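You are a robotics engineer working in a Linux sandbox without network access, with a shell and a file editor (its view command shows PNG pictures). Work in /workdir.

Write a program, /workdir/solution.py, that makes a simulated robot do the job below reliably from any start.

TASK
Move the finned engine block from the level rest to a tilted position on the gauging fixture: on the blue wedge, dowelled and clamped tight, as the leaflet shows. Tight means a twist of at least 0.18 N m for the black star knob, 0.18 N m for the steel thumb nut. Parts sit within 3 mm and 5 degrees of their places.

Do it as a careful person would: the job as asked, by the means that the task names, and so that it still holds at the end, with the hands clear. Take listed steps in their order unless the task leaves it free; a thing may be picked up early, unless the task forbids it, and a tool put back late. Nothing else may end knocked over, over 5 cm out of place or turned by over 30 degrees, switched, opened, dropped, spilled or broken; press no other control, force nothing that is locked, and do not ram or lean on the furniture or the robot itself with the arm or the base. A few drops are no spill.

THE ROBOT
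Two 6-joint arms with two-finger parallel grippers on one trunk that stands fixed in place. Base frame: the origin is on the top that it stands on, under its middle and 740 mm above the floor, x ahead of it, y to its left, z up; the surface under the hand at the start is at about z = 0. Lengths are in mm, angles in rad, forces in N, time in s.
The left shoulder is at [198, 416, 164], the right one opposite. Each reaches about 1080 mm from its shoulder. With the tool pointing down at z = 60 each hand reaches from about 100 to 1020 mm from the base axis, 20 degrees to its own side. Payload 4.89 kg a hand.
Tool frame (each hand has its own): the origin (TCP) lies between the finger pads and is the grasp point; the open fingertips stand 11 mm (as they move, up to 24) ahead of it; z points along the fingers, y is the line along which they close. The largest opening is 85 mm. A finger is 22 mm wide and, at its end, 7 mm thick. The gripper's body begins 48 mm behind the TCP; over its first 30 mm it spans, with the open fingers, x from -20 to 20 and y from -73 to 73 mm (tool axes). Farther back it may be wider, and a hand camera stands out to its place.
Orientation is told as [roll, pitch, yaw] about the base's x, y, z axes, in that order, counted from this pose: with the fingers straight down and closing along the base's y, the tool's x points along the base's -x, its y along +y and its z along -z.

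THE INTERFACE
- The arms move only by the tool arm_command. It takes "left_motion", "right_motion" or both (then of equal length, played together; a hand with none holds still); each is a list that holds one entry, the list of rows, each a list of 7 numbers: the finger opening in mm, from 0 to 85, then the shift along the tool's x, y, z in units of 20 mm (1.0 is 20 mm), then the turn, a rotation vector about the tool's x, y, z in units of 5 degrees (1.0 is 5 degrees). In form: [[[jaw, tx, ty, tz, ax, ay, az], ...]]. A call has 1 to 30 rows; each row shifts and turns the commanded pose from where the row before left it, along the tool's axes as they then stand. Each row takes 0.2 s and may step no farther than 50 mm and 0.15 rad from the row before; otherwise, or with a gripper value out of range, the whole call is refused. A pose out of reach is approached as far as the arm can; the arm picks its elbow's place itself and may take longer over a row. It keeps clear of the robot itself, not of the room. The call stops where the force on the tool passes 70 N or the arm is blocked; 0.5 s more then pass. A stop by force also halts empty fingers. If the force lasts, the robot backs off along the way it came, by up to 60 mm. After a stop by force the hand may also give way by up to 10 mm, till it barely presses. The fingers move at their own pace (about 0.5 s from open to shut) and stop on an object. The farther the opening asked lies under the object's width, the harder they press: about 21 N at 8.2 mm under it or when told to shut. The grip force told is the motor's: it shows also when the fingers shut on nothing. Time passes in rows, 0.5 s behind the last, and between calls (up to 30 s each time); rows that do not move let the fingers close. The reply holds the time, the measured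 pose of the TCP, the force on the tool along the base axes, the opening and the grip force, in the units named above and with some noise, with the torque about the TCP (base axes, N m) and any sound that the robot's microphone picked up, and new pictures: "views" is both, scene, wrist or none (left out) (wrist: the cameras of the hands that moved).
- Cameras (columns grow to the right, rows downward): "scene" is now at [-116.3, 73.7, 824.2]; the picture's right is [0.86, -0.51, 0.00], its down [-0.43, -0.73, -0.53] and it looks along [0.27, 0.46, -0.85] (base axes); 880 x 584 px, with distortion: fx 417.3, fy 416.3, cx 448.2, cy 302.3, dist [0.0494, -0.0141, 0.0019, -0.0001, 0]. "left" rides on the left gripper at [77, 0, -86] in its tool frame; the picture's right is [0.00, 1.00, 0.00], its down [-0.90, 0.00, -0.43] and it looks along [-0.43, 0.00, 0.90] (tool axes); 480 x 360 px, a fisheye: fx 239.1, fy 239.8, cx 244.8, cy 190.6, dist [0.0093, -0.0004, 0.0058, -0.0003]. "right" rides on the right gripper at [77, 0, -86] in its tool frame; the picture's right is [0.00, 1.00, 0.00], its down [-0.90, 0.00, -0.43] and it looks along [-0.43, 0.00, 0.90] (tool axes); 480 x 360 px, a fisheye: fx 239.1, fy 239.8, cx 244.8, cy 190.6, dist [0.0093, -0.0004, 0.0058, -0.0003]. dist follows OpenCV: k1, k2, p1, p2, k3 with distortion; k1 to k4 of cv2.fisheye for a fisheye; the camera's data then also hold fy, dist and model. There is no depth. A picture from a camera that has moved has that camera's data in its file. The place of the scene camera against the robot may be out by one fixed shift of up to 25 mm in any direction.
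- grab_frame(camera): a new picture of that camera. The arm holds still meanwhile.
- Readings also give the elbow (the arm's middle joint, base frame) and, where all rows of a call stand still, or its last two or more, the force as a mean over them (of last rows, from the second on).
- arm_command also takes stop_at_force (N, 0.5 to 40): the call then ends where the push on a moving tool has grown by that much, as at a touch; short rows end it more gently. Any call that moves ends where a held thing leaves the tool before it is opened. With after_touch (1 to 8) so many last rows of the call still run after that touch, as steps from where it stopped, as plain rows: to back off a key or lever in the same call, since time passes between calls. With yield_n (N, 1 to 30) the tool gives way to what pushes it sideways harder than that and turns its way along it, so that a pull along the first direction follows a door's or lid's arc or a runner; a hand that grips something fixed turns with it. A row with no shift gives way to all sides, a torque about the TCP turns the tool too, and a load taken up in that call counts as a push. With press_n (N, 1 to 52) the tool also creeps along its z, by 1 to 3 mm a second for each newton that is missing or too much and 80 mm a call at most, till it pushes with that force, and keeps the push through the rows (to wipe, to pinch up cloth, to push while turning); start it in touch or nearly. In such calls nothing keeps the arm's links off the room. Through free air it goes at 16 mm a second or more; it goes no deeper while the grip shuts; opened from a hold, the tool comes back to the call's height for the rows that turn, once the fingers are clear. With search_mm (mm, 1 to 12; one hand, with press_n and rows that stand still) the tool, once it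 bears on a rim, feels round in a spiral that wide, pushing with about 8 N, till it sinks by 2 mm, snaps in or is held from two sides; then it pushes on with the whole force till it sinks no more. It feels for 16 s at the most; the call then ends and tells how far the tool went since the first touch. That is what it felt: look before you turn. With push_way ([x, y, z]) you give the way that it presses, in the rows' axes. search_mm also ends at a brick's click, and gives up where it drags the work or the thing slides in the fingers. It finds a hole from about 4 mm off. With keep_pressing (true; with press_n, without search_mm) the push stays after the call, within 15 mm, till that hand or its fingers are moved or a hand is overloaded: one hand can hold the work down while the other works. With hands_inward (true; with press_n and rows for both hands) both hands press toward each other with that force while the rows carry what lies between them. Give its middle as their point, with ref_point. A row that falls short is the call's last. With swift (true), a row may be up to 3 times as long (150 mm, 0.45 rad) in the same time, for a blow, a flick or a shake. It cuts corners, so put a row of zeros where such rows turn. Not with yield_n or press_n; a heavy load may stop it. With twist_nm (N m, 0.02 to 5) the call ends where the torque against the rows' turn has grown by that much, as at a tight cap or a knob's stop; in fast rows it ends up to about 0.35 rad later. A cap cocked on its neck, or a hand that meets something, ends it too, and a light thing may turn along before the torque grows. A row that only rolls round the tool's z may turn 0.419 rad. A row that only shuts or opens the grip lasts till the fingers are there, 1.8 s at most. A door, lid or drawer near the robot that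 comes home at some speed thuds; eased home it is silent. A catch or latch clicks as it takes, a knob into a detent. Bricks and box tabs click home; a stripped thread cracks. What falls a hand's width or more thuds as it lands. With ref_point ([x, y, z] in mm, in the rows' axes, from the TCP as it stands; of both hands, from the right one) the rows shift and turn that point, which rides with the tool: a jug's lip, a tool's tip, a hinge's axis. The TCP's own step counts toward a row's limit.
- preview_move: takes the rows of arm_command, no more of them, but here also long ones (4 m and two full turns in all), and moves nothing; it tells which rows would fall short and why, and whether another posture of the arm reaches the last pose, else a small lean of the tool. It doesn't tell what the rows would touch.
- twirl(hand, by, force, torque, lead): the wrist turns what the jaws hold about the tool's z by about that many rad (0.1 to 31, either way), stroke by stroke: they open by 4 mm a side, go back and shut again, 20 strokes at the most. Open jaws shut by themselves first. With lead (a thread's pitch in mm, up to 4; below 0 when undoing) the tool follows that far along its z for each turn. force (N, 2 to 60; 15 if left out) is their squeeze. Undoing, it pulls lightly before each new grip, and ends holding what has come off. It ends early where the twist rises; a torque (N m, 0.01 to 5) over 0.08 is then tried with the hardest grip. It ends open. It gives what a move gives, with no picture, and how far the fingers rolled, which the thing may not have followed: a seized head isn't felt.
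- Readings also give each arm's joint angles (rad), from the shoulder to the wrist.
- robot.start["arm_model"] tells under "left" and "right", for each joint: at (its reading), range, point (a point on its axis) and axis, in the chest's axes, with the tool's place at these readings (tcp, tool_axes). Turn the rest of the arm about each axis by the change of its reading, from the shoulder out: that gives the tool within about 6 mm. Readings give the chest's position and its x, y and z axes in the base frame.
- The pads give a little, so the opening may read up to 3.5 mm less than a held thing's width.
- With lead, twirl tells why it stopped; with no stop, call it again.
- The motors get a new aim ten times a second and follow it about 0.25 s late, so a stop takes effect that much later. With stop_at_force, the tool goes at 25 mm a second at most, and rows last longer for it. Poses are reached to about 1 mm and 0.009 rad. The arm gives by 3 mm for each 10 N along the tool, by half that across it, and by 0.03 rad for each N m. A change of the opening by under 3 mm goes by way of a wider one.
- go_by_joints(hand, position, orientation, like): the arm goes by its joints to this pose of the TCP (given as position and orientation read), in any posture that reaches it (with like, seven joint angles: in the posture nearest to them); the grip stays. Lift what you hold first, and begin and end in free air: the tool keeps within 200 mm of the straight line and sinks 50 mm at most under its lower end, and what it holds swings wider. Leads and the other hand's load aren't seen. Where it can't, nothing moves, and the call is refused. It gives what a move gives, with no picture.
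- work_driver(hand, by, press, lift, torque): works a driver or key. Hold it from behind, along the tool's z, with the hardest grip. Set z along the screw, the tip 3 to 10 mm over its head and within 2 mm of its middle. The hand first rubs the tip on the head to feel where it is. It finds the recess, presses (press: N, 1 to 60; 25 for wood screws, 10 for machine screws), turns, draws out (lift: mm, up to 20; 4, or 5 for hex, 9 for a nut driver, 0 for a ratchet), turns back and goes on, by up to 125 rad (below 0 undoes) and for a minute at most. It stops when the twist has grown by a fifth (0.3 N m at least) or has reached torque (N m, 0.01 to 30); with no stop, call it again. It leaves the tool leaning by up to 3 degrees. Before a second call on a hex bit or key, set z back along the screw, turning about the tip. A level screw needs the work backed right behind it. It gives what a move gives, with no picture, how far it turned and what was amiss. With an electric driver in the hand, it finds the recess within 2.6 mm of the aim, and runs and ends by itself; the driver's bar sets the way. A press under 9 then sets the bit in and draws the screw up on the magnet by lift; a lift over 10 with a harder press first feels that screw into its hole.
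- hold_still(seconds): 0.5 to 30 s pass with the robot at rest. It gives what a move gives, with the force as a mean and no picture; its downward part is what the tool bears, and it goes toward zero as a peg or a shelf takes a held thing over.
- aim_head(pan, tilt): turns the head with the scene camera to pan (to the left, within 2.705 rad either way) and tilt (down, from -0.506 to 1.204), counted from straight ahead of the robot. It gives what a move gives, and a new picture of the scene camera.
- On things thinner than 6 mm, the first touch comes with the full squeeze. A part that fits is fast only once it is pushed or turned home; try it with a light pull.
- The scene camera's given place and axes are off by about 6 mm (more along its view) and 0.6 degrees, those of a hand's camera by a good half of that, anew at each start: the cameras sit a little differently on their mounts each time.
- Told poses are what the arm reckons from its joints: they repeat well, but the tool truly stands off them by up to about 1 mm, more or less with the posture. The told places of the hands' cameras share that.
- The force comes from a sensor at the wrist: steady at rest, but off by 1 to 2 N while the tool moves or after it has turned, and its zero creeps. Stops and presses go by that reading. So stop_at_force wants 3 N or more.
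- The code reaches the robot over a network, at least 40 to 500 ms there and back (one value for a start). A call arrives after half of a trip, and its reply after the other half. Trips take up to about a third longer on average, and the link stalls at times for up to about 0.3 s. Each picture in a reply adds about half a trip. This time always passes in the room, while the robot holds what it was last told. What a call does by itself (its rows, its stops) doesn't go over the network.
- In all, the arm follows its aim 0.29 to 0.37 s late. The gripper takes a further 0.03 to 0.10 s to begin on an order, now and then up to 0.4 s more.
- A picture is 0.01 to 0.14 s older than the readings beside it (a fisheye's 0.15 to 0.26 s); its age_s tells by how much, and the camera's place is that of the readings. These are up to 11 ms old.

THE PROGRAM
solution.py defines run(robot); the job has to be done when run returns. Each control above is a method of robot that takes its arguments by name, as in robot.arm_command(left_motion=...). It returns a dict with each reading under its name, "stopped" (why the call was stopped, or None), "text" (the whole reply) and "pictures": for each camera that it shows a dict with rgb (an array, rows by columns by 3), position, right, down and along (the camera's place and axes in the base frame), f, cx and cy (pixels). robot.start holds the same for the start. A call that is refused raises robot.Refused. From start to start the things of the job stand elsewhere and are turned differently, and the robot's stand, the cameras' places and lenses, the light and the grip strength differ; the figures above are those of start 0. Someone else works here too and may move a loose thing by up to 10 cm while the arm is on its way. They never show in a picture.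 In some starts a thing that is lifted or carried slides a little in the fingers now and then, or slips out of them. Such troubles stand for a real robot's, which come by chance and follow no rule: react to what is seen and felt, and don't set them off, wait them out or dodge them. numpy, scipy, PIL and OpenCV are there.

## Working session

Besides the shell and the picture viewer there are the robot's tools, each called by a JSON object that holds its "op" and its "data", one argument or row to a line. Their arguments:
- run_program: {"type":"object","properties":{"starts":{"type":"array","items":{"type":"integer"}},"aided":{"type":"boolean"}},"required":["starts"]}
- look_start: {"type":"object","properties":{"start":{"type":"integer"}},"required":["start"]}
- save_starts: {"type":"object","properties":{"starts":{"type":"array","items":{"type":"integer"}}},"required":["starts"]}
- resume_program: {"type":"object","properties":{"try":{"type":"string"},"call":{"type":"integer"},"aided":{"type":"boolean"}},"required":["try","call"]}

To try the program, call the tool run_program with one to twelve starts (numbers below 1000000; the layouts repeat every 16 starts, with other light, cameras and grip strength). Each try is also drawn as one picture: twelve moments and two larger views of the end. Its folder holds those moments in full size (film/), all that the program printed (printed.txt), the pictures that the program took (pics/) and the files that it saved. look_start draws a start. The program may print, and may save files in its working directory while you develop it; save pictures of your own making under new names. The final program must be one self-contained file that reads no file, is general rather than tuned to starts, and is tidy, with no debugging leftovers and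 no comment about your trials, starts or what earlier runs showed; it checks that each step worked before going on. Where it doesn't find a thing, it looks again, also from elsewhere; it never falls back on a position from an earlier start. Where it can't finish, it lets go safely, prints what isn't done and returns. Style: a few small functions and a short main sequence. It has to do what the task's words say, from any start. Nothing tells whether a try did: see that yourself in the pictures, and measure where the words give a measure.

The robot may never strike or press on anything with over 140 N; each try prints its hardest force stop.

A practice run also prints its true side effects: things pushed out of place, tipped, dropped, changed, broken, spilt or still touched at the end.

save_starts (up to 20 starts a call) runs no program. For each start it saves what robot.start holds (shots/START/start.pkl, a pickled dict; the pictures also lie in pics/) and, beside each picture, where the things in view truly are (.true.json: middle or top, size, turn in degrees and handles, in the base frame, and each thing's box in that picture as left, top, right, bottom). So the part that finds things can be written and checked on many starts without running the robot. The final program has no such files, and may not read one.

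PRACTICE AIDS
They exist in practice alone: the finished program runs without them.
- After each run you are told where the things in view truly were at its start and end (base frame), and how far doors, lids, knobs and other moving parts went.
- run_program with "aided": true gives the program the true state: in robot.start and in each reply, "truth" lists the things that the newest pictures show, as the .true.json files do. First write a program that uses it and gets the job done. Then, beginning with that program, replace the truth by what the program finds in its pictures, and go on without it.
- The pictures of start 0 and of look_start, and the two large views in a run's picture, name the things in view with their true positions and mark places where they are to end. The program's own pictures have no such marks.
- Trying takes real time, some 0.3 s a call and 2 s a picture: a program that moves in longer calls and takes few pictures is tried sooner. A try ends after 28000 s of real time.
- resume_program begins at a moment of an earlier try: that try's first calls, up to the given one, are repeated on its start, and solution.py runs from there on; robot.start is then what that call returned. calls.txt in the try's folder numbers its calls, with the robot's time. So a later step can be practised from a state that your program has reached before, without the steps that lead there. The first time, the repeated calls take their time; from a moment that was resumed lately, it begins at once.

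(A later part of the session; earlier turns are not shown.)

View /workdir/runs/002_start1/pics/000_scene.png

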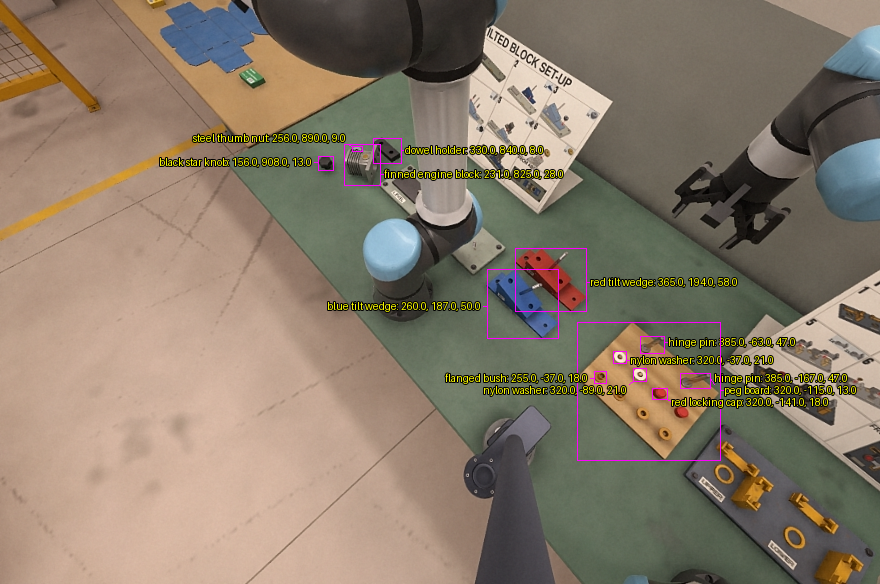

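View /workdir/runs/002_start1/pics/000_left.png

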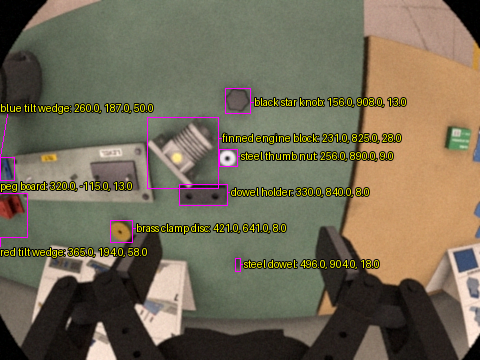

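```bash
cd /workdir; cat > summ.py <<'E'
import json,glob,pickle,sys
for s in range(16):
    seen={}
    for c in ['scene','left','right']:
        for t in json.load(open(f'shots/{s}/pics/000_{c}.true.json'))['things']:
            seen[(t['name'],tuple(t['centre']))]=t
    d=pickle.load(open(f'shots/{s}/start.pkl','rb'))
    print('---',s,d['left_position'],d['right_position'],d['head pan, tilt'],d['pictures']['scene']['position'], d['chest position'])
    for k,t in sorted(seen.items()):
        if t['name'] in('hinge pin','nylon washer','flanged bush','red locking cap'): continue
        print('  ',t['name'],t['centre'],t['size'],'yaw',t['yaw'],'tilt',t['tilt'],t['foot_top_z'],{a:b for a,b in t.items() if a not in('name','centre','size','yaw','tilt','foot_top_z','box')} or '')
E
python3 summ.py
python3 -c "
from PIL import Image
for c,(w,h),n in (('left',(480,360),4),('scene',(880,584),2)):
  if c=='left':
    im=Image.new('RGB',(w*4,h*4))
    for s in range(16): im.paste(Image.open(f'shots/{s}/pics/000_{c}.png'),((s%4)*w,(s//4)*h))
    im.save('pics/all_left.png')
im=Image.new('RGB',(480*4,320*4))
for s in range(16): im.paste(Image.open(f'shots/{s}/pics/000_scene.png').resize((480,320)),((s%4)*480,(s//4)*320))
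im.save('pics/all_scene.png')
"
```

```text
--- 0 [207.7, 918.7, 255.4] [387.7, 25.5, 321.3] [1.035, 1.007] [-116.3   73.7  824.2] [0.2, -0.1, 164.0]
   black star knob [411.0, 653.0, 13.0] [39.0, 39.0, 26.0] yaw -5.0 tilt 0 [0.0, 27.0] 
   blue tilt wedge [260.0, 187.0, 50.0] [180.0, 56.0, 170.0] yaw -90.0 tilt 20 [-61.0, 160.0] 
   brass clamp disc [176.0, 858.0, 8.0] [50.0, 50.0, 15.0] yaw 133.0 tilt 0 [0.0, 15.0] 
   dowel holder [330.0, 840.0, 8.0] [90.0, 34.0, 16.0] yaw -90.0 tilt 0 [0.0, 16.0] 
   finned engine block [187.0, 635.0, 49.0] [100.0, 56.0, 78.0] yaw 42.0 tilt 11 [0.0, 97.0] 
   peg board [320.0, -115.0, 13.0] [220.0, 200.0, 26.0] yaw -90.0 tilt 0 [0.0, 26.0] 
   steel dowel [359.0, 919.0, 18.0] [12.0, 12.0, 36.0] yaw -111.0 tilt 0 [0.0, 36.0] 
   steel dowel [388.0, 710.0, 18.0] [12.0, 12.0, 36.0] yaw -152.0 tilt 0 [0.0, 36.0] 
   steel thumb nut [429.0, 890.0, 9.0] [30.0, 30.0, 18.0] yaw 172.0 tilt 0 [0.0, 18.0] 
--- 1 [207.8, 916.1, 321.0] [473.0, 42.9, 284.1] [0.846, 1.147] [-112.    54.4  813.1] [0.1, -0.1, 163.9]
   black star knob [156.0, 908.0, 13.0] [39.0, 39.0, 26.0] yaw 110.0 tilt 0 [0.0, 27.0] 
   blue tilt wedge [260.0, 187.0, 50.0] [180.0, 56.0, 170.0] yaw -90.0 tilt 20 [-61.0, 160.0] 
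   brass clamp disc [421.0, 641.0, 8.0] [50.0, 50.0, 15.0] yaw -38.0 tilt 0 [0.0, 15.0] 
   dowel holder [330.0, 840.0, 8.0] [90.0, 34.0, 16.0] yaw -90.0 tilt 0 [0.0, 16.0] 
   finned engine block [231.0, 825.0, 28.0] [100.0, 56.0, 78.0] yaw 39.0 tilt 90 [0.0, 56.0] 
   peg board [320.0, -115.0, 13.0] [220.0, 200.0, 26.0] yaw -90.0 tilt 0 [0.0, 26.0] 
   red tilt wedge [365.0, 194.0, 58.0] [188.0, 56.0, 149.0] yaw -90.0 tilt 10 [-32.0, 147.0] 
   steel dowel [451.0, 708.0, 18.0] [12.0, 12.0, 36.0] yaw 122.0 tilt 0 [0.0, 36.0] 
   steel dowel [496.0, 904.0, 18.0] [12.0, 12.0, 36.0] yaw 91.0 tilt 0 [0.0, 36.0] 
   steel thumb nut [256.0, 890.0, 9.0] [30.0, 30.0, 18.0] yaw -83.0 tilt 0 [0.0, 18.0] 
--- 2 [208.2, 915.5, 282.7] [475.1, 1.8, 292.5] [1.04, 0.956] [-114.5   77.7  828.7] [0.0, -0.1, 164.1]
   black star knob [504.0, 749.0, 13.0] [39.0, 39.0, 26.0] yaw 162.0 tilt 0 [0.0, 27.0] 
   blue tilt wedge [260.0, 187.0, 50.0] [180.0, 56.0, 170.0] yaw -90.0 tilt 20 [-61.0, 160.0] 
   brass clamp disc [205.0, 791.0, 8.0] [50.0, 50.0, 15.0] yaw 100.0 tilt 0 [0.0, 15.0] 
   dowel holder [330.0, 840.0, 8.0] [90.0, 34.0, 16.0] yaw -90.0 tilt 0 [0.0, 16.0] 
   finned engine block [384.0, 658.0, 39.0] [100.0, 56.0, 78.0] yaw 87.0 tilt 0 [0.0, 78.0] 
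   peg board [320.0, -115.0, 13.0] [220.0, 200.0, 26.0] yaw -90.0 tilt 0 [0.0, 26.0] 
   red tilt wedge [365.0, 194.0, 58.0] [188.0, 56.0, 149.0] yaw -90.0 tilt 10 [-32.0, 147.0] 
   steel dowel [163.0, 714.0, 18.0] [12.0, 12.0, 36.0] yaw -36.0 tilt 0 [0.0, 36.0] 
   steel dowel [195.0, 674.0, 18.0] [12.0, 12.0, 36.0] yaw 22.0 tilt 0 [0.0, 36.0] 
   steel thumb nut [193.0, 894.0, 9.0] [30.0, 30.0, 18.0] yaw -135.0 tilt 0 [0.0, 18.0] 
--- 3 [349.9, 899.6, 354.1] [387.0, 36.5, 313.4] [0.881, 1.047] [-107.7   63.4  820.9] [-0.1, 0.1, 164.0]
   black star knob [84.0, 720.0, 13.0] [39.0, 39.0, 26.0] yaw -105.0 tilt 0 [0.0, 27.0] 
   blue tilt wedge [260.0, 187.0, 50.0] [180.0, 56.0, 170.0] yaw -90.0 tilt 20 [-61.0, 160.0] 
   brass clamp disc [403.0, 949.0, 8.0] [50.0, 50.0, 15.0] yaw 78.0 tilt 0 [0.0, 15.0] 
   finned engine block [280.0, 692.0, 63.0] [100.0, 56.0, 78.0] yaw 142.0 tilt 0 [24.0, 102.0] 
   peg board [320.0, -115.0, 13.0] [220.0, 200.0, 26.0] yaw -90.0 tilt 0 [0.0, 26.0] 
   red tilt wedge [365.0, 194.0, 58.0] [188.0, 56.0, 149.0] yaw -90.0 tilt 10 [-32.0, 147.0] 
   steel dowel [189.0, 632.0, 18.0] [12.0, 12.0, 36.0] yaw 123.0 tilt 0 [0.0, 36.0] 
   steel dowel [222.0, 800.0, 18.0] [12.0, 12.0, 36.0] yaw -53.0 tilt 0 [0.0, 36.0] 
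   steel thumb nut [187.0, 870.0, 9.0] [30.0, 30.0, 18.0] yaw 82.0 tilt 0 [0.0, 18.0] 
--- 4 [345.0, 840.3, 293.3] [473.3, 38.0, 275.8] [0.735, 0.967] [-93.7  59.8 827.8] [-0.0, -0.2, 164.0]
   black star knob [170.0, 624.0, 13.0] [39.0, 39.0, 26.0] yaw 51.0 tilt 0 [0.0, 27.0] 
   blue tilt wedge [260.0, 187.0, 50.0] [180.0, 56.0, 170.0] yaw -90.0 tilt 20 [-61.0, 160.0] 
   brass clamp disc [158.0, 776.0, 8.0] [50.0, 50.0, 15.0] yaw -163.0 tilt 0 [0.0, 15.0] 
   dowel holder [330.0, 840.0, 8.0] [90.0, 34.0, 16.0] yaw -90.0 tilt 0 [0.0, 16.0] 
   finned engine block [261.0, 454.0, 55.0] [100.0, 56.0, 78.0] yaw -68.0 tilt 0 [16.0, 94.0] 
   peg board [320.0, -115.0, 13.0] [220.0, 200.0, 26.0] yaw -90.0 tilt 0 [0.0, 26.0] 
   red tilt wedge [365.0, 194.0, 58.0] [188.0, 56.0, 149.0] yaw -90.0 tilt 10 [-32.0, 147.0] 
   steel dowel [96.0, 815.0, 18.0] [12.0, 12.0, 36.0] yaw -149.0 tilt 0 [0.0, 36.0] 
   steel dowel [167.0, 551.0, 18.0] [12.0, 12.0, 36.0] yaw -80.0 tilt 0 [0.0, 36.0] 
   steel thumb nut [499.0, 737.0, 9.0] [30.0, 30.0, 18.0] yaw 52.0 tilt 0 [0.0, 18.0] 
--- 5 [346.1, 843.8, 339.8] [388.3, 22.7, 323.3] [0.955, 0.941] [-107.1   74.5  830.1] [0.1, -0.1, 164.0]
   black star knob [519.0, 921.0, 13.0] [39.0, 39.0, 26.0] yaw -7.0 tilt 0 [0.0, 27.0] 
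   blue tilt wedge [260.0, 187.0, 50.0] [180.0, 56.0, 170.0] yaw -90.0 tilt 20 [-61.0, 160.0] 
   brass clamp disc [99.0, 656.0, 8.0] [50.0, 50.0, 15.0] yaw -73.0 tilt 0 [0.0, 15.0] 
   dowel holder [330.0, 840.0, 8.0] [90.0, 34.0, 16.0] yaw -90.0 tilt 0 [0.0, 16.0] 
   finned engine block [243.0, 480.0, 55.0] [100.0, 56.0, 78.0] yaw 60.0 tilt 0 [16.0, 94.0] 
   peg board [320.0, -115.0, 13.0] [220.0, 200.0, 26.0] yaw -90.0 tilt 0 [0.0, 26.0] 
   steel dowel [399.0, 1041.0, 18.0] [12.0, 12.0, 36.0] yaw 149.0 tilt 0 [0.0, 36.0] 
   steel dowel [445.0, 631.0, 18.0] [12.0, 12.0, 36.0] yaw -90.0 tilt 0 [0.0, 36.0] 
   steel thumb nut [242.0, 867.0, 9.0] [30.0, 30.0, 18.0] yaw -52.0 tilt 0 [0.0, 18.0] 
--- 6 [207.2, 920.4, 297.1] [473.8, 32.3, 250.1] [0.798, 1.122] [-107.6   53.7  815. ] [-0.0, -0.1, 163.9]
   black star knob [301.0, 848.0, 13.0] [39.0, 39.0, 26.0] yaw 117.0 tilt 0 [0.0, 27.0] 
   blue tilt wedge [210.0, 187.0, 50.0] [180.0, 56.0, 170.0] yaw -90.0 tilt 20 [-61.0, 160.0] 
   brass clamp disc [75.0, 765.0, 8.0] [50.0, 50.0, 15.0] yaw -72.0 tilt 0 [0.0, 15.0] 
   dowel holder [341.0, 752.0, 8.0] [90.0, 34.0, 16.0] yaw -78.0 tilt 0 [0.0, 16.0] 
   finned engine block [441.0, 760.0, 28.0] [100.0, 56.0, 78.0] yaw -86.0 tilt 90 [0.0, 56.0] 
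   peg board [270.0, -115.0, 13.0] [220.0, 200.0, 26.0] yaw -90.0 tilt 0 [0.0, 26.0] 
   red tilt wedge [315.0, 194.0, 58.0] [188.0, 56.0, 149.0] yaw -90.0 tilt 10 [-32.0, 147.0] 
   steel dowel [226.0, 963.0, 18.0] [12.0, 12.0, 36.0] yaw 96.0 tilt 0 [0.0, 36.0] 
   steel dowel [389.0, 600.0, 18.0] [12.0, 12.0, 36.0] yaw 68.0 tilt 0 [0.0, 36.0] 
   steel thumb nut [504.0, 825.0, 9.0] [30.0, 30.0, 18.0] yaw 38.0 tilt 0 [0.0, 18.0] 
--- 7 [208.2, 914.5, 317.7] [467.0, 87.1, 334.7] [0.733, 0.995] [-95.5  58.  825.3] [0.1, 0.1, 163.9]
   black star knob [53.0, 703.0, 13.0] [39.0, 39.0, 26.0] yaw 7.0 tilt 0 [0.0, 27.0] 
   blue tilt wedge [260.0, 187.0, 50.0] [180.0, 56.0, 170.0] yaw -90.0 tilt 20 [-61.0, 160.0] 
   brass clamp disc [403.0, 929.0, 8.0] [50.0, 50.0, 15.0] yaw 101.0 tilt 0 [0.0, 15.0] 
   dowel holder [330.0, 840.0, 8.0] [90.0, 34.0, 16.0] yaw -90.0 tilt 0 [0.0, 16.0] 
   finned engine block [319.0, 512.0, 55.0] [100.0, 56.0, 78.0] yaw -69.0 tilt 0 [16.0, 94.0] 
   peg board [320.0, -115.0, 13.0] [220.0, 200.0, 26.0] yaw -90.0 tilt 0 [0.0, 26.0] 
   red tilt wedge [365.0, 194.0, 58.0] [188.0, 56.0, 149.0] yaw -90.0 tilt 10 [-32.0, 147.0] 
   steel dowel [248.0, 983.0, 18.0] [12.0, 12.0, 36.0] yaw 92.0 tilt 0 [0.0, 36.0] 
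   steel dowel [358.0, 772.0, 18.0] [12.0, 12.0, 36.0] yaw -174.0 tilt 0 [0.0, 36.0] 
   steel thumb nut [169.0, 654.0, 9.0] [30.0, 30.0, 18.0] yaw 152.0 tilt 0 [0.0, 18.0] 
--- 8 [346.5, 845.3, 306.2] [381.5, 73.6, 359.1] [0.588, 0.897] [-81.1  52.6 834.1] [0.2, 0.1, 164.0]
   black star knob [137.0, 773.0, 13.0] [39.0, 39.0, 26.0] yaw 111.0 tilt 0 [0.0, 27.0] 
   blue tilt wedge [260.0, 187.0, 50.0] [180.0, 56.0, 170.0] yaw -90.0 tilt 20 [-61.0, 160.0] 
   brass clamp disc [403.0, 910.0, 8.0] [50.0, 50.0, 15.0] yaw 147.0 tilt 0 [0.0, 15.0] 
   dowel holder [330.0, 840.0, 8.0] [90.0, 34.0, 16.0] yaw -90.0 tilt 0 [0.0, 16.0] 
   finned engine block [260.0, 488.0, 55.0] [100.0, 56.0, 78.0] yaw 0.0 tilt 0 [16.0, 94.0] 
   leaflet [501.0, 604.0, 133.0] [420.0, 193.0, 265.0] yaw -94.0 tilt 0 [0.0, 265.0] 
   red tilt wedge [365.0, 194.0, 58.0] [188.0, 56.0, 149.0] yaw -90.0 tilt 10 [-32.0, 147.0] 
   steel dowel [73.0, 735.0, 18.0] [12.0, 12.0, 36.0] yaw -146.0 tilt 0 [0.0, 36.0] 
   steel dowel [356.0, 622.0, 18.0] [12.0, 12.0, 36.0] yaw -174.0 tilt 0 [0.0, 36.0] 
   steel thumb nut [374.0, 982.0, 9.0] [30.0, 30.0, 18.0] yaw 61.0 tilt 0 [0.0, 18.0] 
--- 9 [206.8, 924.7, 276.1] [384.5, 54.9, 288.9] [1.044, 1.068] [-119.7   69.2  819.1] [0.1, 0.0, 163.9]
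   black star knob [432.0, 758.0, 13.0] [39.0, 39.0, 26.0] yaw 123.0 tilt 0 [0.0, 27.0] 
   blue tilt wedge [260.0, 187.0, 50.0] [180.0, 56.0, 170.0] yaw -90.0 tilt 20 [-61.0, 160.0] 
   brass clamp disc [204.0, 891.0, 8.0] [50.0, 50.0, 15.0] yaw -13.0 tilt 0 [0.0, 15.0] 
   dowel holder [330.0, 840.0, 8.0] [90.0, 34.0, 16.0] yaw -90.0 tilt 0 [0.0, 16.0] 
   finned engine block [321.0, 515.0, 55.0] [100.0, 56.0, 78.0] yaw -45.0 tilt 0 [16.0, 94.0] 
   peg board [320.0, -115.0, 13.0] [220.0, 200.0, 26.0] yaw -90.0 tilt 0 [0.0, 26.0] 
   red tilt wedge [365.0, 194.0, 58.0] [188.0, 56.0, 149.0] yaw -90.0 tilt 10 [-32.0, 147.0] 
   steel dowel [173.0, 700.0, 18.0] [12.0, 12.0, 36.0] yaw 168.0 tilt 0 [0.0, 36.0] 
   steel dowel [389.0, 626.0, 18.0] [12.0, 12.0, 36.0] yaw 67.0 tilt 0 [0.0, 36.0] 
   steel thumb nut [482.0, 966.0, 9.0] [30.0, 30.0, 18.0] yaw -21.0 tilt 0 [0.0, 18.0] 
--- 10 [207.9, 920.7, 304.9] [387.1, 38.1, 322.4] [0.745, 0.944] [-93.   61.8 829.8] [0.1, -0.1, 163.9]
   black star knob [186.0, 787.0, 13.0] [39.0, 39.0, 26.0] yaw 80.0 tilt 0 [0.0, 27.0] 
   blue tilt wedge [260.0, 187.0, 50.0] [180.0, 56.0, 170.0] yaw -90.0 tilt 20 [-61.0, 160.0] 
   brass clamp disc [430.0, 608.0, 8.0] [50.0, 50.0, 15.0] yaw 159.0 tilt 0 [0.0, 15.0] 
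   dowel holder [330.0, 840.0, 8.0] [90.0, 34.0, 16.0] yaw -90.0 tilt 0 [0.0, 16.0] 
   finned engine block [272.0, 934.0, 39.0] [100.0, 56.0, 78.0] yaw 92.0 tilt 0 [0.0, 78.0] 
   peg board [320.0, -115.0, 13.0] [220.0, 200.0, 26.0] yaw -90.0 tilt 0 [0.0, 26.0] 
   red tilt wedge [365.0, 194.0, 58.0] [188.0, 56.0, 149.0] yaw -90.0 tilt 10 [-32.0, 147.0] 
   steel dowel [123.0, 593.0, 18.0] [12.0, 12.0, 36.0] yaw -66.0 tilt 0 [0.0, 36.0] 
   steel dowel [379.0, 550.0, 6.0] [12.0, 12.0, 36.0] yaw 102.0 tilt 90 [-1.0, 13.0] 
   steel thumb nut [102.0, 656.0, 9.0] [30.0, 30.0, 18.0] yaw 8.0 tilt 0 [0.0, 18.0] 
--- 11 [207.9, 912.3, 353.2] [474.3, 27.1, 280.5] [0.522, 1.154] [-97.8  35.8 812.6] [-0.0, -0.0, 163.9]
   black star knob [314.0, 949.0, 13.0] [39.0, 39.0, 26.0] yaw 8.0 tilt 0 [0.0, 27.0] 
   blue tilt wedge [260.0, 187.0, 50.0] [180.0, 56.0, 170.0] yaw -90.0 tilt 20 [-61.0, 160.0] 
   brass clamp disc [134.0, 625.0, 8.0] [50.0, 50.0, 15.0] yaw -137.0 tilt 0 [0.0, 15.0] 
   finned engine block [383.0, 481.0, 46.0] [100.0, 56.0, 78.0] yaw -80.0 tilt 21 [0.0, 93.0] 
   peg board [320.0, -115.0, 13.0] [220.0, 200.0, 26.0] yaw -90.0 tilt 0 [0.0, 26.0] 
   red tilt wedge [365.0, 194.0, 58.0] [188.0, 56.0, 149.0] yaw -90.0 tilt 10 [-32.0, 147.0] 
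   steel dowel [248.0, 897.0, 18.0] [12.0, 12.0, 36.0] yaw 103.0 tilt 0 [0.0, 36.0] 
   steel dowel [397.0, 680.0, 18.0] [12.0, 12.0, 36.0] yaw -76.0 tilt 0 [0.0, 36.0] 
   steel thumb nut [395.0, 609.0, 9.0] [30.0, 30.0, 18.0] yaw -148.0 tilt 0 [0.0, 18.0] 
--- 12 [206.2, 928.5, 326.4] [386.8, 38.2, 357.3] [0.548, 1.105] [-94.5  40.  816.3] [-0.1, 0.1, 164.2]
   black star knob [436.0, 809.0, 13.0] [39.0, 39.0, 26.0] yaw -120.0 tilt 0 [0.0, 27.0] 
   blue tilt wedge [260.0, 187.0, 50.0] [180.0, 56.0, 170.0] yaw -90.0 tilt 20 [-61.0, 160.0] 
   brass clamp disc [402.0, 916.0, 8.0] [50.0, 50.0, 15.0] yaw -147.0 tilt 0 [0.0, 15.0] 
   dowel holder [330.0, 840.0, 8.0] [90.0, 34.0, 16.0] yaw -90.0 tilt 0 [0.0, 16.0] 
   finned engine block [419.0, 679.0, 28.0] [100.0, 56.0, 78.0] yaw -79.0 tilt 90 [0.0, 56.0] 
   red tilt wedge [365.0, 194.0, 58.0] [188.0, 56.0, 149.0] yaw -90.0 tilt 10 [-32.0, 147.0] 
   steel dowel [143.0, 648.0, 18.0] [12.0, 12.0, 36.0] yaw -68.0 tilt 0 [0.0, 36.0] 
   steel dowel [336.0, 928.0, 18.0] [12.0, 12.0, 36.0] yaw 142.0 tilt 0 [0.0, 36.0] 
   steel thumb nut [121.0, 596.0, 9.0] [30.0, 30.0, 18.0] yaw 114.0 tilt 0 [0.0, 18.0] 
--- 13 [207.3, 915.8, 276.3] [473.8, 30.9, 297.6] [0.902, 1.058] [-109.7   63.7  820. ] [-0.0, -0.0, 163.9]
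   black star knob [426.0, 805.0, 13.0] [39.0, 39.0, 26.0] yaw -85.0 tilt 0 [0.0, 27.0] 
   blue tilt wedge [260.0, 187.0, 50.0] [180.0, 56.0, 170.0] yaw -90.0 tilt 20 [-61.0, 160.0] 
   brass clamp disc [402.0, 629.0, 8.0] [50.0, 50.0, 15.0] yaw -28.0 tilt 0 [0.0, 15.0] 
   dowel holder [330.0, 840.0, 8.0] [90.0, 34.0, 16.0] yaw -90.0 tilt 0 [0.0, 16.0] 
   finned engine block [334.0, 475.0, 55.0] [100.0, 56.0, 78.0] yaw -27.0 tilt 0 [16.0, 94.0] 
   peg board [320.0, -115.0, 13.0] [220.0, 200.0, 26.0] yaw -90.0 tilt 0 [0.0, 26.0] 
   red tilt wedge [365.0, 194.0, 58.0] [188.0, 56.0, 149.0] yaw -90.0 tilt 10 [-32.0, 147.0] 
   steel dowel [226.0, 891.0, 18.0] [12.0, 12.0, 36.0] yaw -44.0 tilt 0 [0.0, 36.0] 
   steel dowel [329.0, 945.0, 18.0] [12.0, 12.0, 36.0] yaw -92.0 tilt 0 [0.0, 36.0] 
   steel thumb nut [228.0, 784.0, 9.0] [30.0, 30.0, 18.0] yaw -145.0 tilt 0 [0.0, 18.0] 
--- 14 [207.6, 914.8, 317.2] [473.2, 30.8, 255.4] [0.635, 1.058] [-94.8  48.2 820. ] [0.0, 0.1, 164.1]
   black star knob [405.0, 632.0, 13.0] [39.0, 39.0, 26.0] yaw 180.0 tilt 0 [0.0, 27.0] 
   blue tilt wedge [260.0, 187.0, 50.0] [180.0, 56.0, 170.0] yaw -90.0 tilt 20 [-61.0, 160.0] 
   brass clamp disc [380.0, 953.0, 8.0] [50.0, 50.0, 15.0] yaw -175.0 tilt 0 [0.0, 15.0] 
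   dowel holder [330.0, 840.0, 8.0] [90.0, 34.0, 16.0] yaw -90.0 tilt 0 [0.0, 16.0] 
   finned engine block [243.0, 525.0, 55.0] [100.0, 56.0, 78.0] yaw -58.0 tilt 0 [16.0, 94.0] 
   peg board [320.0, -115.0, 13.0] [220.0, 200.0, 26.0] yaw -90.0 tilt 0 [0.0, 26.0] 
   red tilt wedge [365.0, 194.0, 58.0] [188.0, 56.0, 149.0] yaw -90.0 tilt 10 [-32.0, 147.0] 
   steel dowel [221.0, 936.0, 18.0] [12.0, 12.0, 36.0] yaw 37.0 tilt 0 [0.0, 36.0] 
   steel dowel [248.0, 856.0, 18.0] [12.0, 12.0, 36.0] yaw -146.0 tilt 0 [0.0, 36.0] 
   steel thumb nut [129.0, 693.0, 9.0] [30.0, 30.0, 18.0] yaw -114.0 tilt 0 [0.0, 18.0] 
--- 15 [208.3, 914.3, 346.8] [473.7, 32.2, 277.7] [0.216, 1.045] [-79.7  17.6 821. ] [0.1, -0.0, 164.1]
   bearing box [190.0, 1005.0, 8.0] [75.0, 50.0, 16.0] yaw -87.0 tilt 0 [0.0, 16.0] 
   black star knob [470.0, 487.0, 13.0] [39.0, 39.0, 26.0] yaw 170.0 tilt 0 [0.0, 27.0] Traceback (most recent call last):
  File "/workdir/summ.py", line 11, in <module>
    print('  ',t['name'],t['centre'],t['size'],'yaw',t['yaw'],'tilt',t['tilt'],t['foot_top_z'],{a:b for a,b in t.items() if a not in('name','centre','size','yaw','tilt','foot_top_z','box')} or '')
                                     ~^^^^^^^^
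KeyError: 'size'
```

View /workdir/pics/all_left.png

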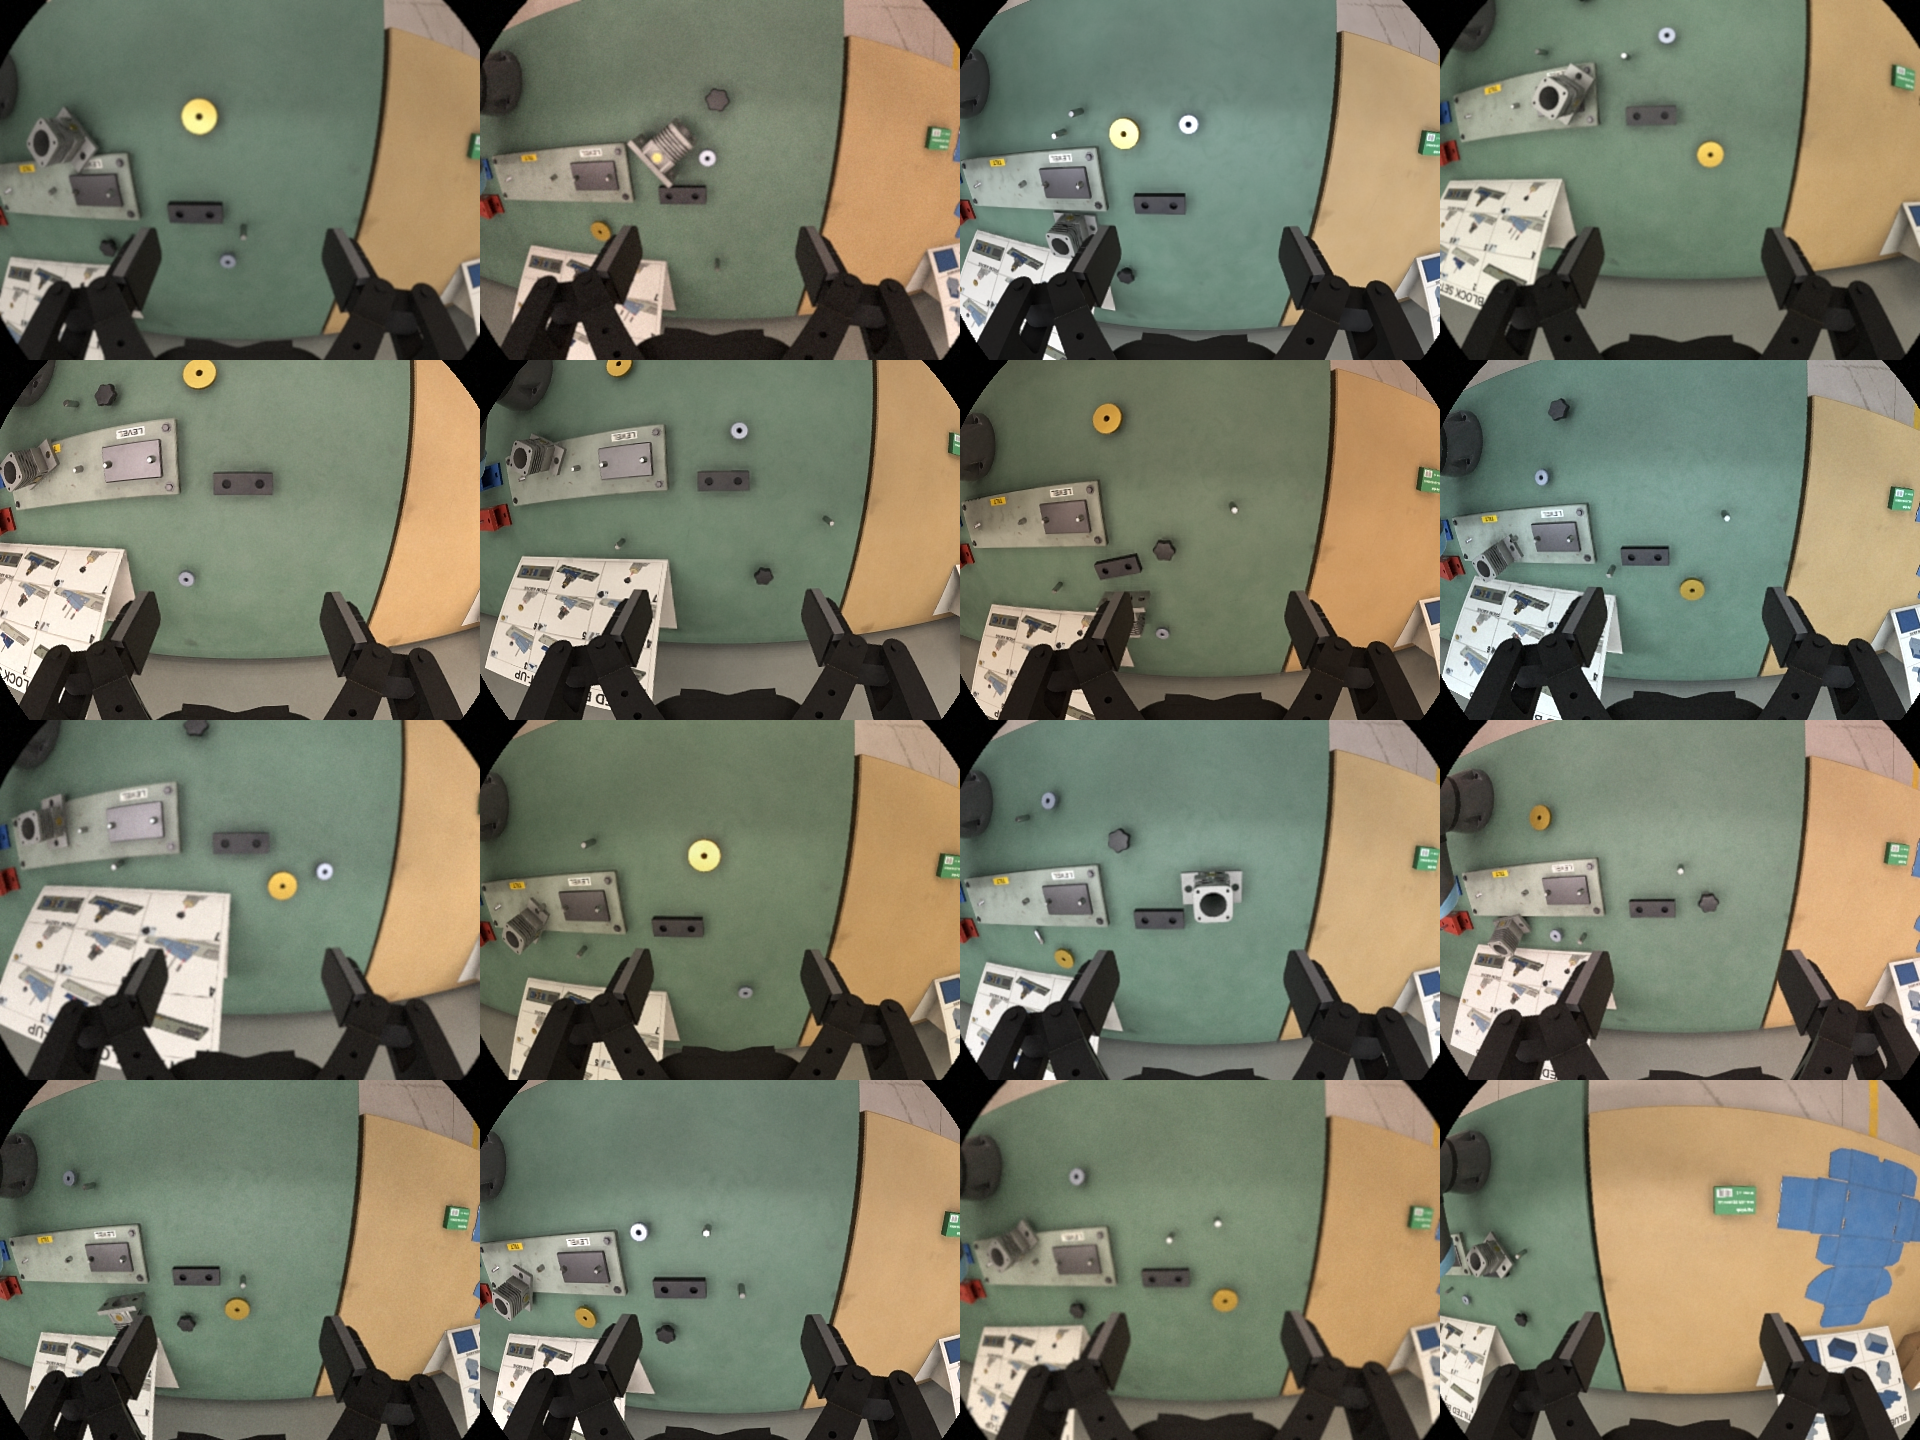

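View /workdir/pics/all_scene.png

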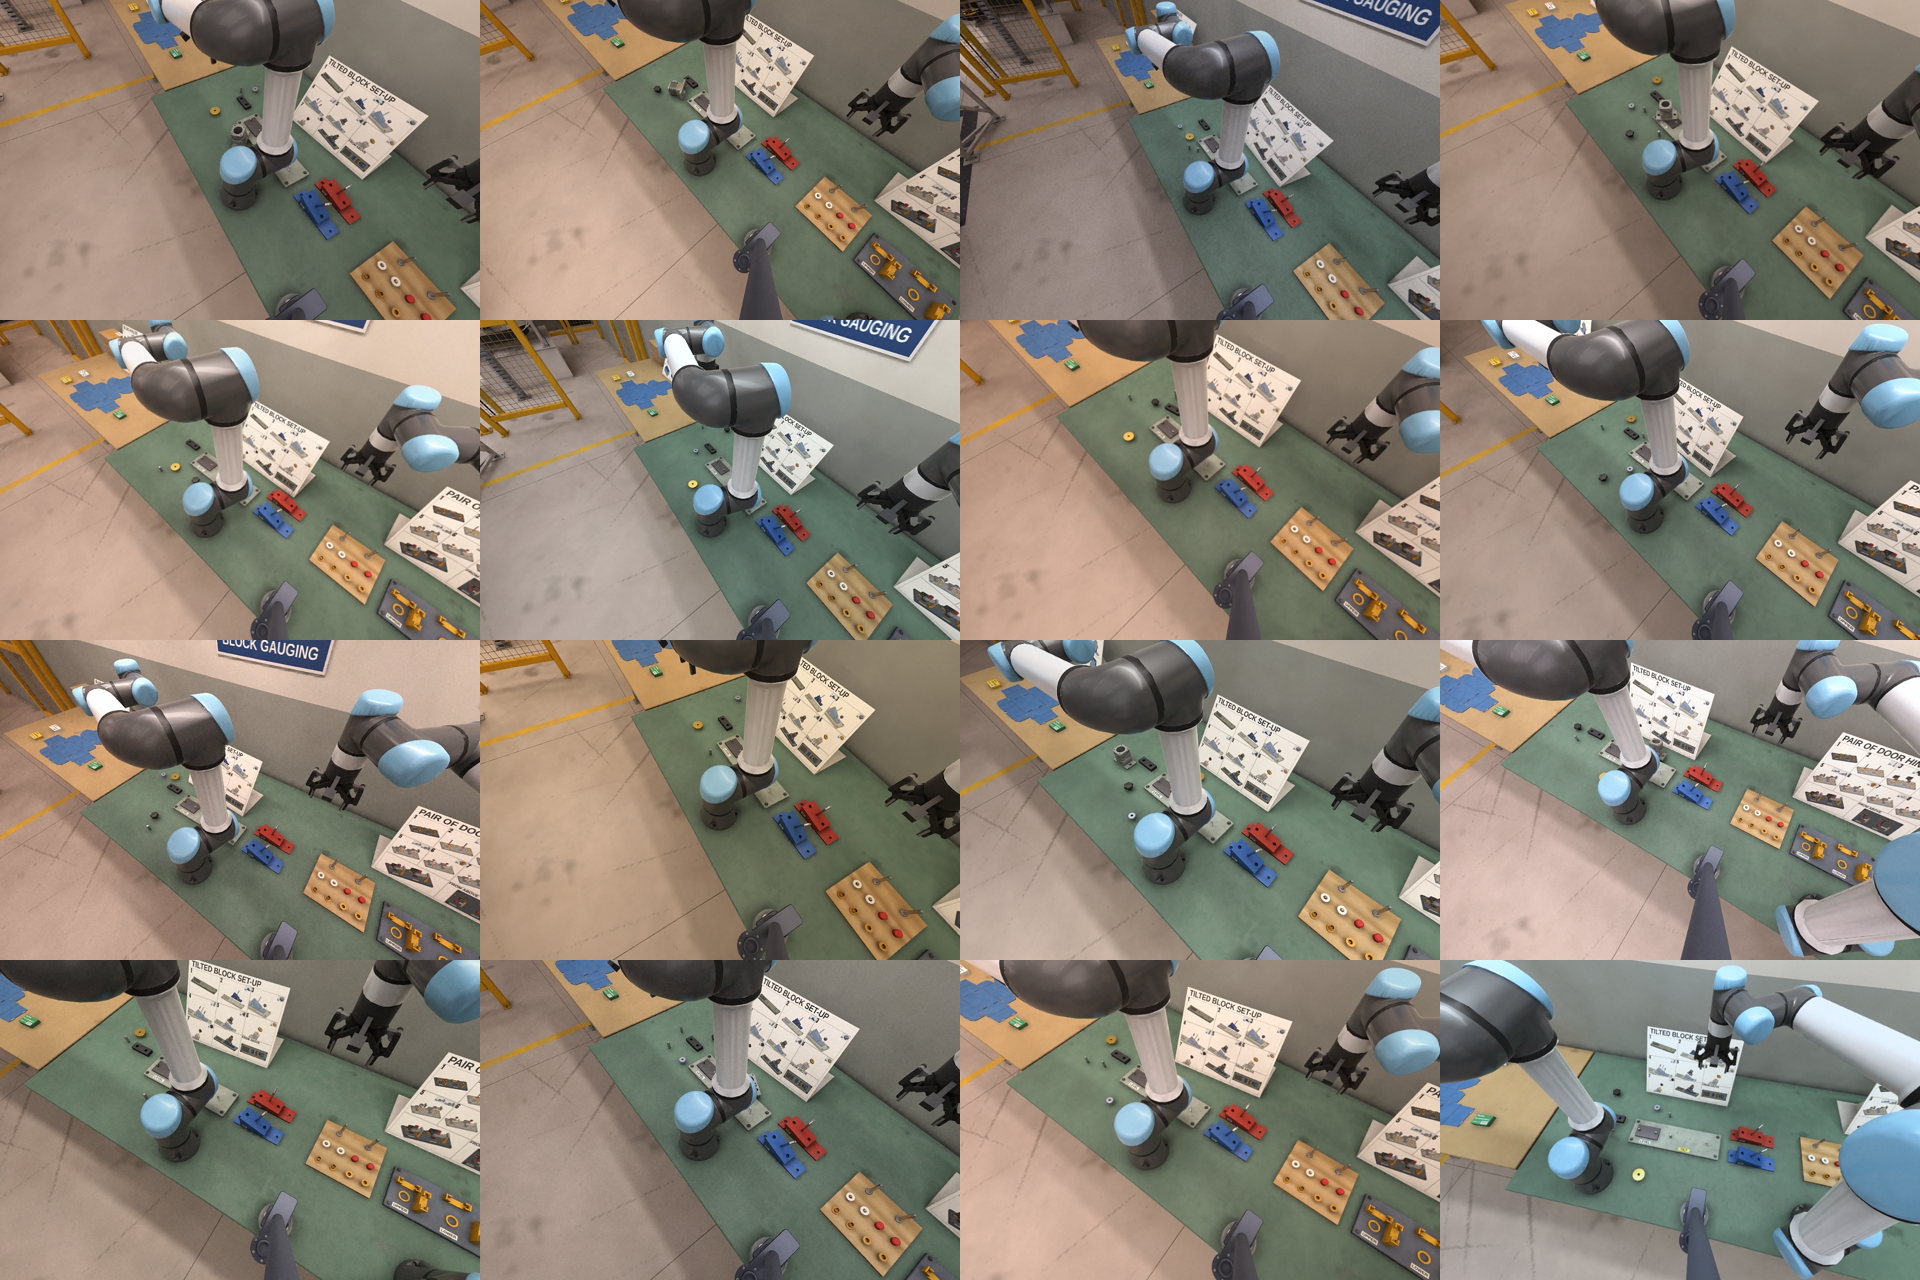

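```bash
cd /workdir; sed -i "s/print('  ',t\['name'\].*/print('  ',{a:b for a,b in t.items() if a!='box'})/" summ.py; python3 summ.py | sed -n '/--- 15/,$p'; python3 - <<'E'
from PIL import Image
im=Image.open('/workdir/shots/15/pics/000_scene.png'); im.resize((1760,1168),Image.LANCZOS).save('/workdir/pics/s15.png')
E
```

```text
--- 15 [208.3, 914.3, 346.8] [473.7, 32.2, 277.7] [0.216, 1.045] [-79.7  17.6 821. ] [0.1, -0.0, 164.1]
   {'name': 'bearing box', 'centre': [190.0, 1005.0, 8.0], 'size': [75.0, 50.0, 16.0], 'yaw': -87.0, 'tilt': 0, 'foot_top_z': [0.0, 16.0]}
   {'name': 'black star knob', 'centre': [470.0, 487.0, 13.0], 'size': [39.0, 39.0, 26.0], 'yaw': 170.0, 'tilt': 0, 'foot_top_z': [0.0, 27.0]}
   {'name': 'blue mailer right inner wall', 'centre': [190.0, 1131.0, 2.0], 'handles': [[190.0, 1103.0, 2.0]], 'moves': 'turns', 'axis': [-1.0, 0.0, 0.0], 'pivot': [190.0, 1167.0, 2.0], 'now': 0.0, 'shut_open': [90.0, 0.0]}
   {'name': 'blue mailer right wall top', 'centre': [190.0, 1170.0, 2.0], 'moves': 'turns', 'axis': [-1.0, 0.0, 0.0], 'pivot': [190.0, 1174.0, 2.0], 'now': 0.0, 'shut_open': [90.0, 0.0]}
   {'name': 'blue tilt wedge', 'centre': [260.0, -213.0, 50.0], 'size': [180.0, 56.0, 170.0], 'yaw': -90.0, 'tilt': 20, 'foot_top_z': [-61.0, 160.0]}
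   {'name': 'brass clamp disc', 'centre': [97.0, 244.0, 8.0], 'size': [50.0, 50.0, 15.0], 'yaw': -161.0, 'tilt': 0, 'foot_top_z': [0.0, 15.0]}
   {'name': 'finned engine block', 'centre': [281.0, 473.0, 49.0], 'size': [100.0, 56.0, 78.0], 'yaw': -142.0, 'tilt': 11, 'foot_top_z': [0.0, 99.0]}
   {'name': 'leaflet', 'centre': [614.0, 139.0, 133.0], 'size': [420.0, 193.0, 265.0], 'yaw': -90.0, 'tilt': 0, 'foot_top_z': [0.0, 265.0]}
   {'name': 'red tilt wedge', 'centre': [365.0, -206.0, 58.0], 'size': [188.0, 56.0, 149.0], 'yaw': -90.0, 'tilt': 10, 'foot_top_z': [-32.0, 147.0]}
   {'name': 'steel dowel', 'centre': [286.0, 558.0, 18.0], 'size': [12.0, 12.0, 36.0], 'yaw': 63.0, 'tilt': 0, 'foot_top_z': [0.0, 36.0]}
   {'name': 'steel dowel', 'centre': [397.0, 193.0, 18.0], 'size': [12.0, 12.0, 36.0], 'yaw': 47.0, 'tilt': 0, 'foot_top_z': [0.0, 36.0]}
   {'name': 'steel thumb nut', 'centre': [427.0, 264.0, 9.0], 'size': [30.0, 30.0, 18.0], 'yaw': 146.0, 'tilt': 0, 'foot_top_z': [0.0, 18.0]}
```

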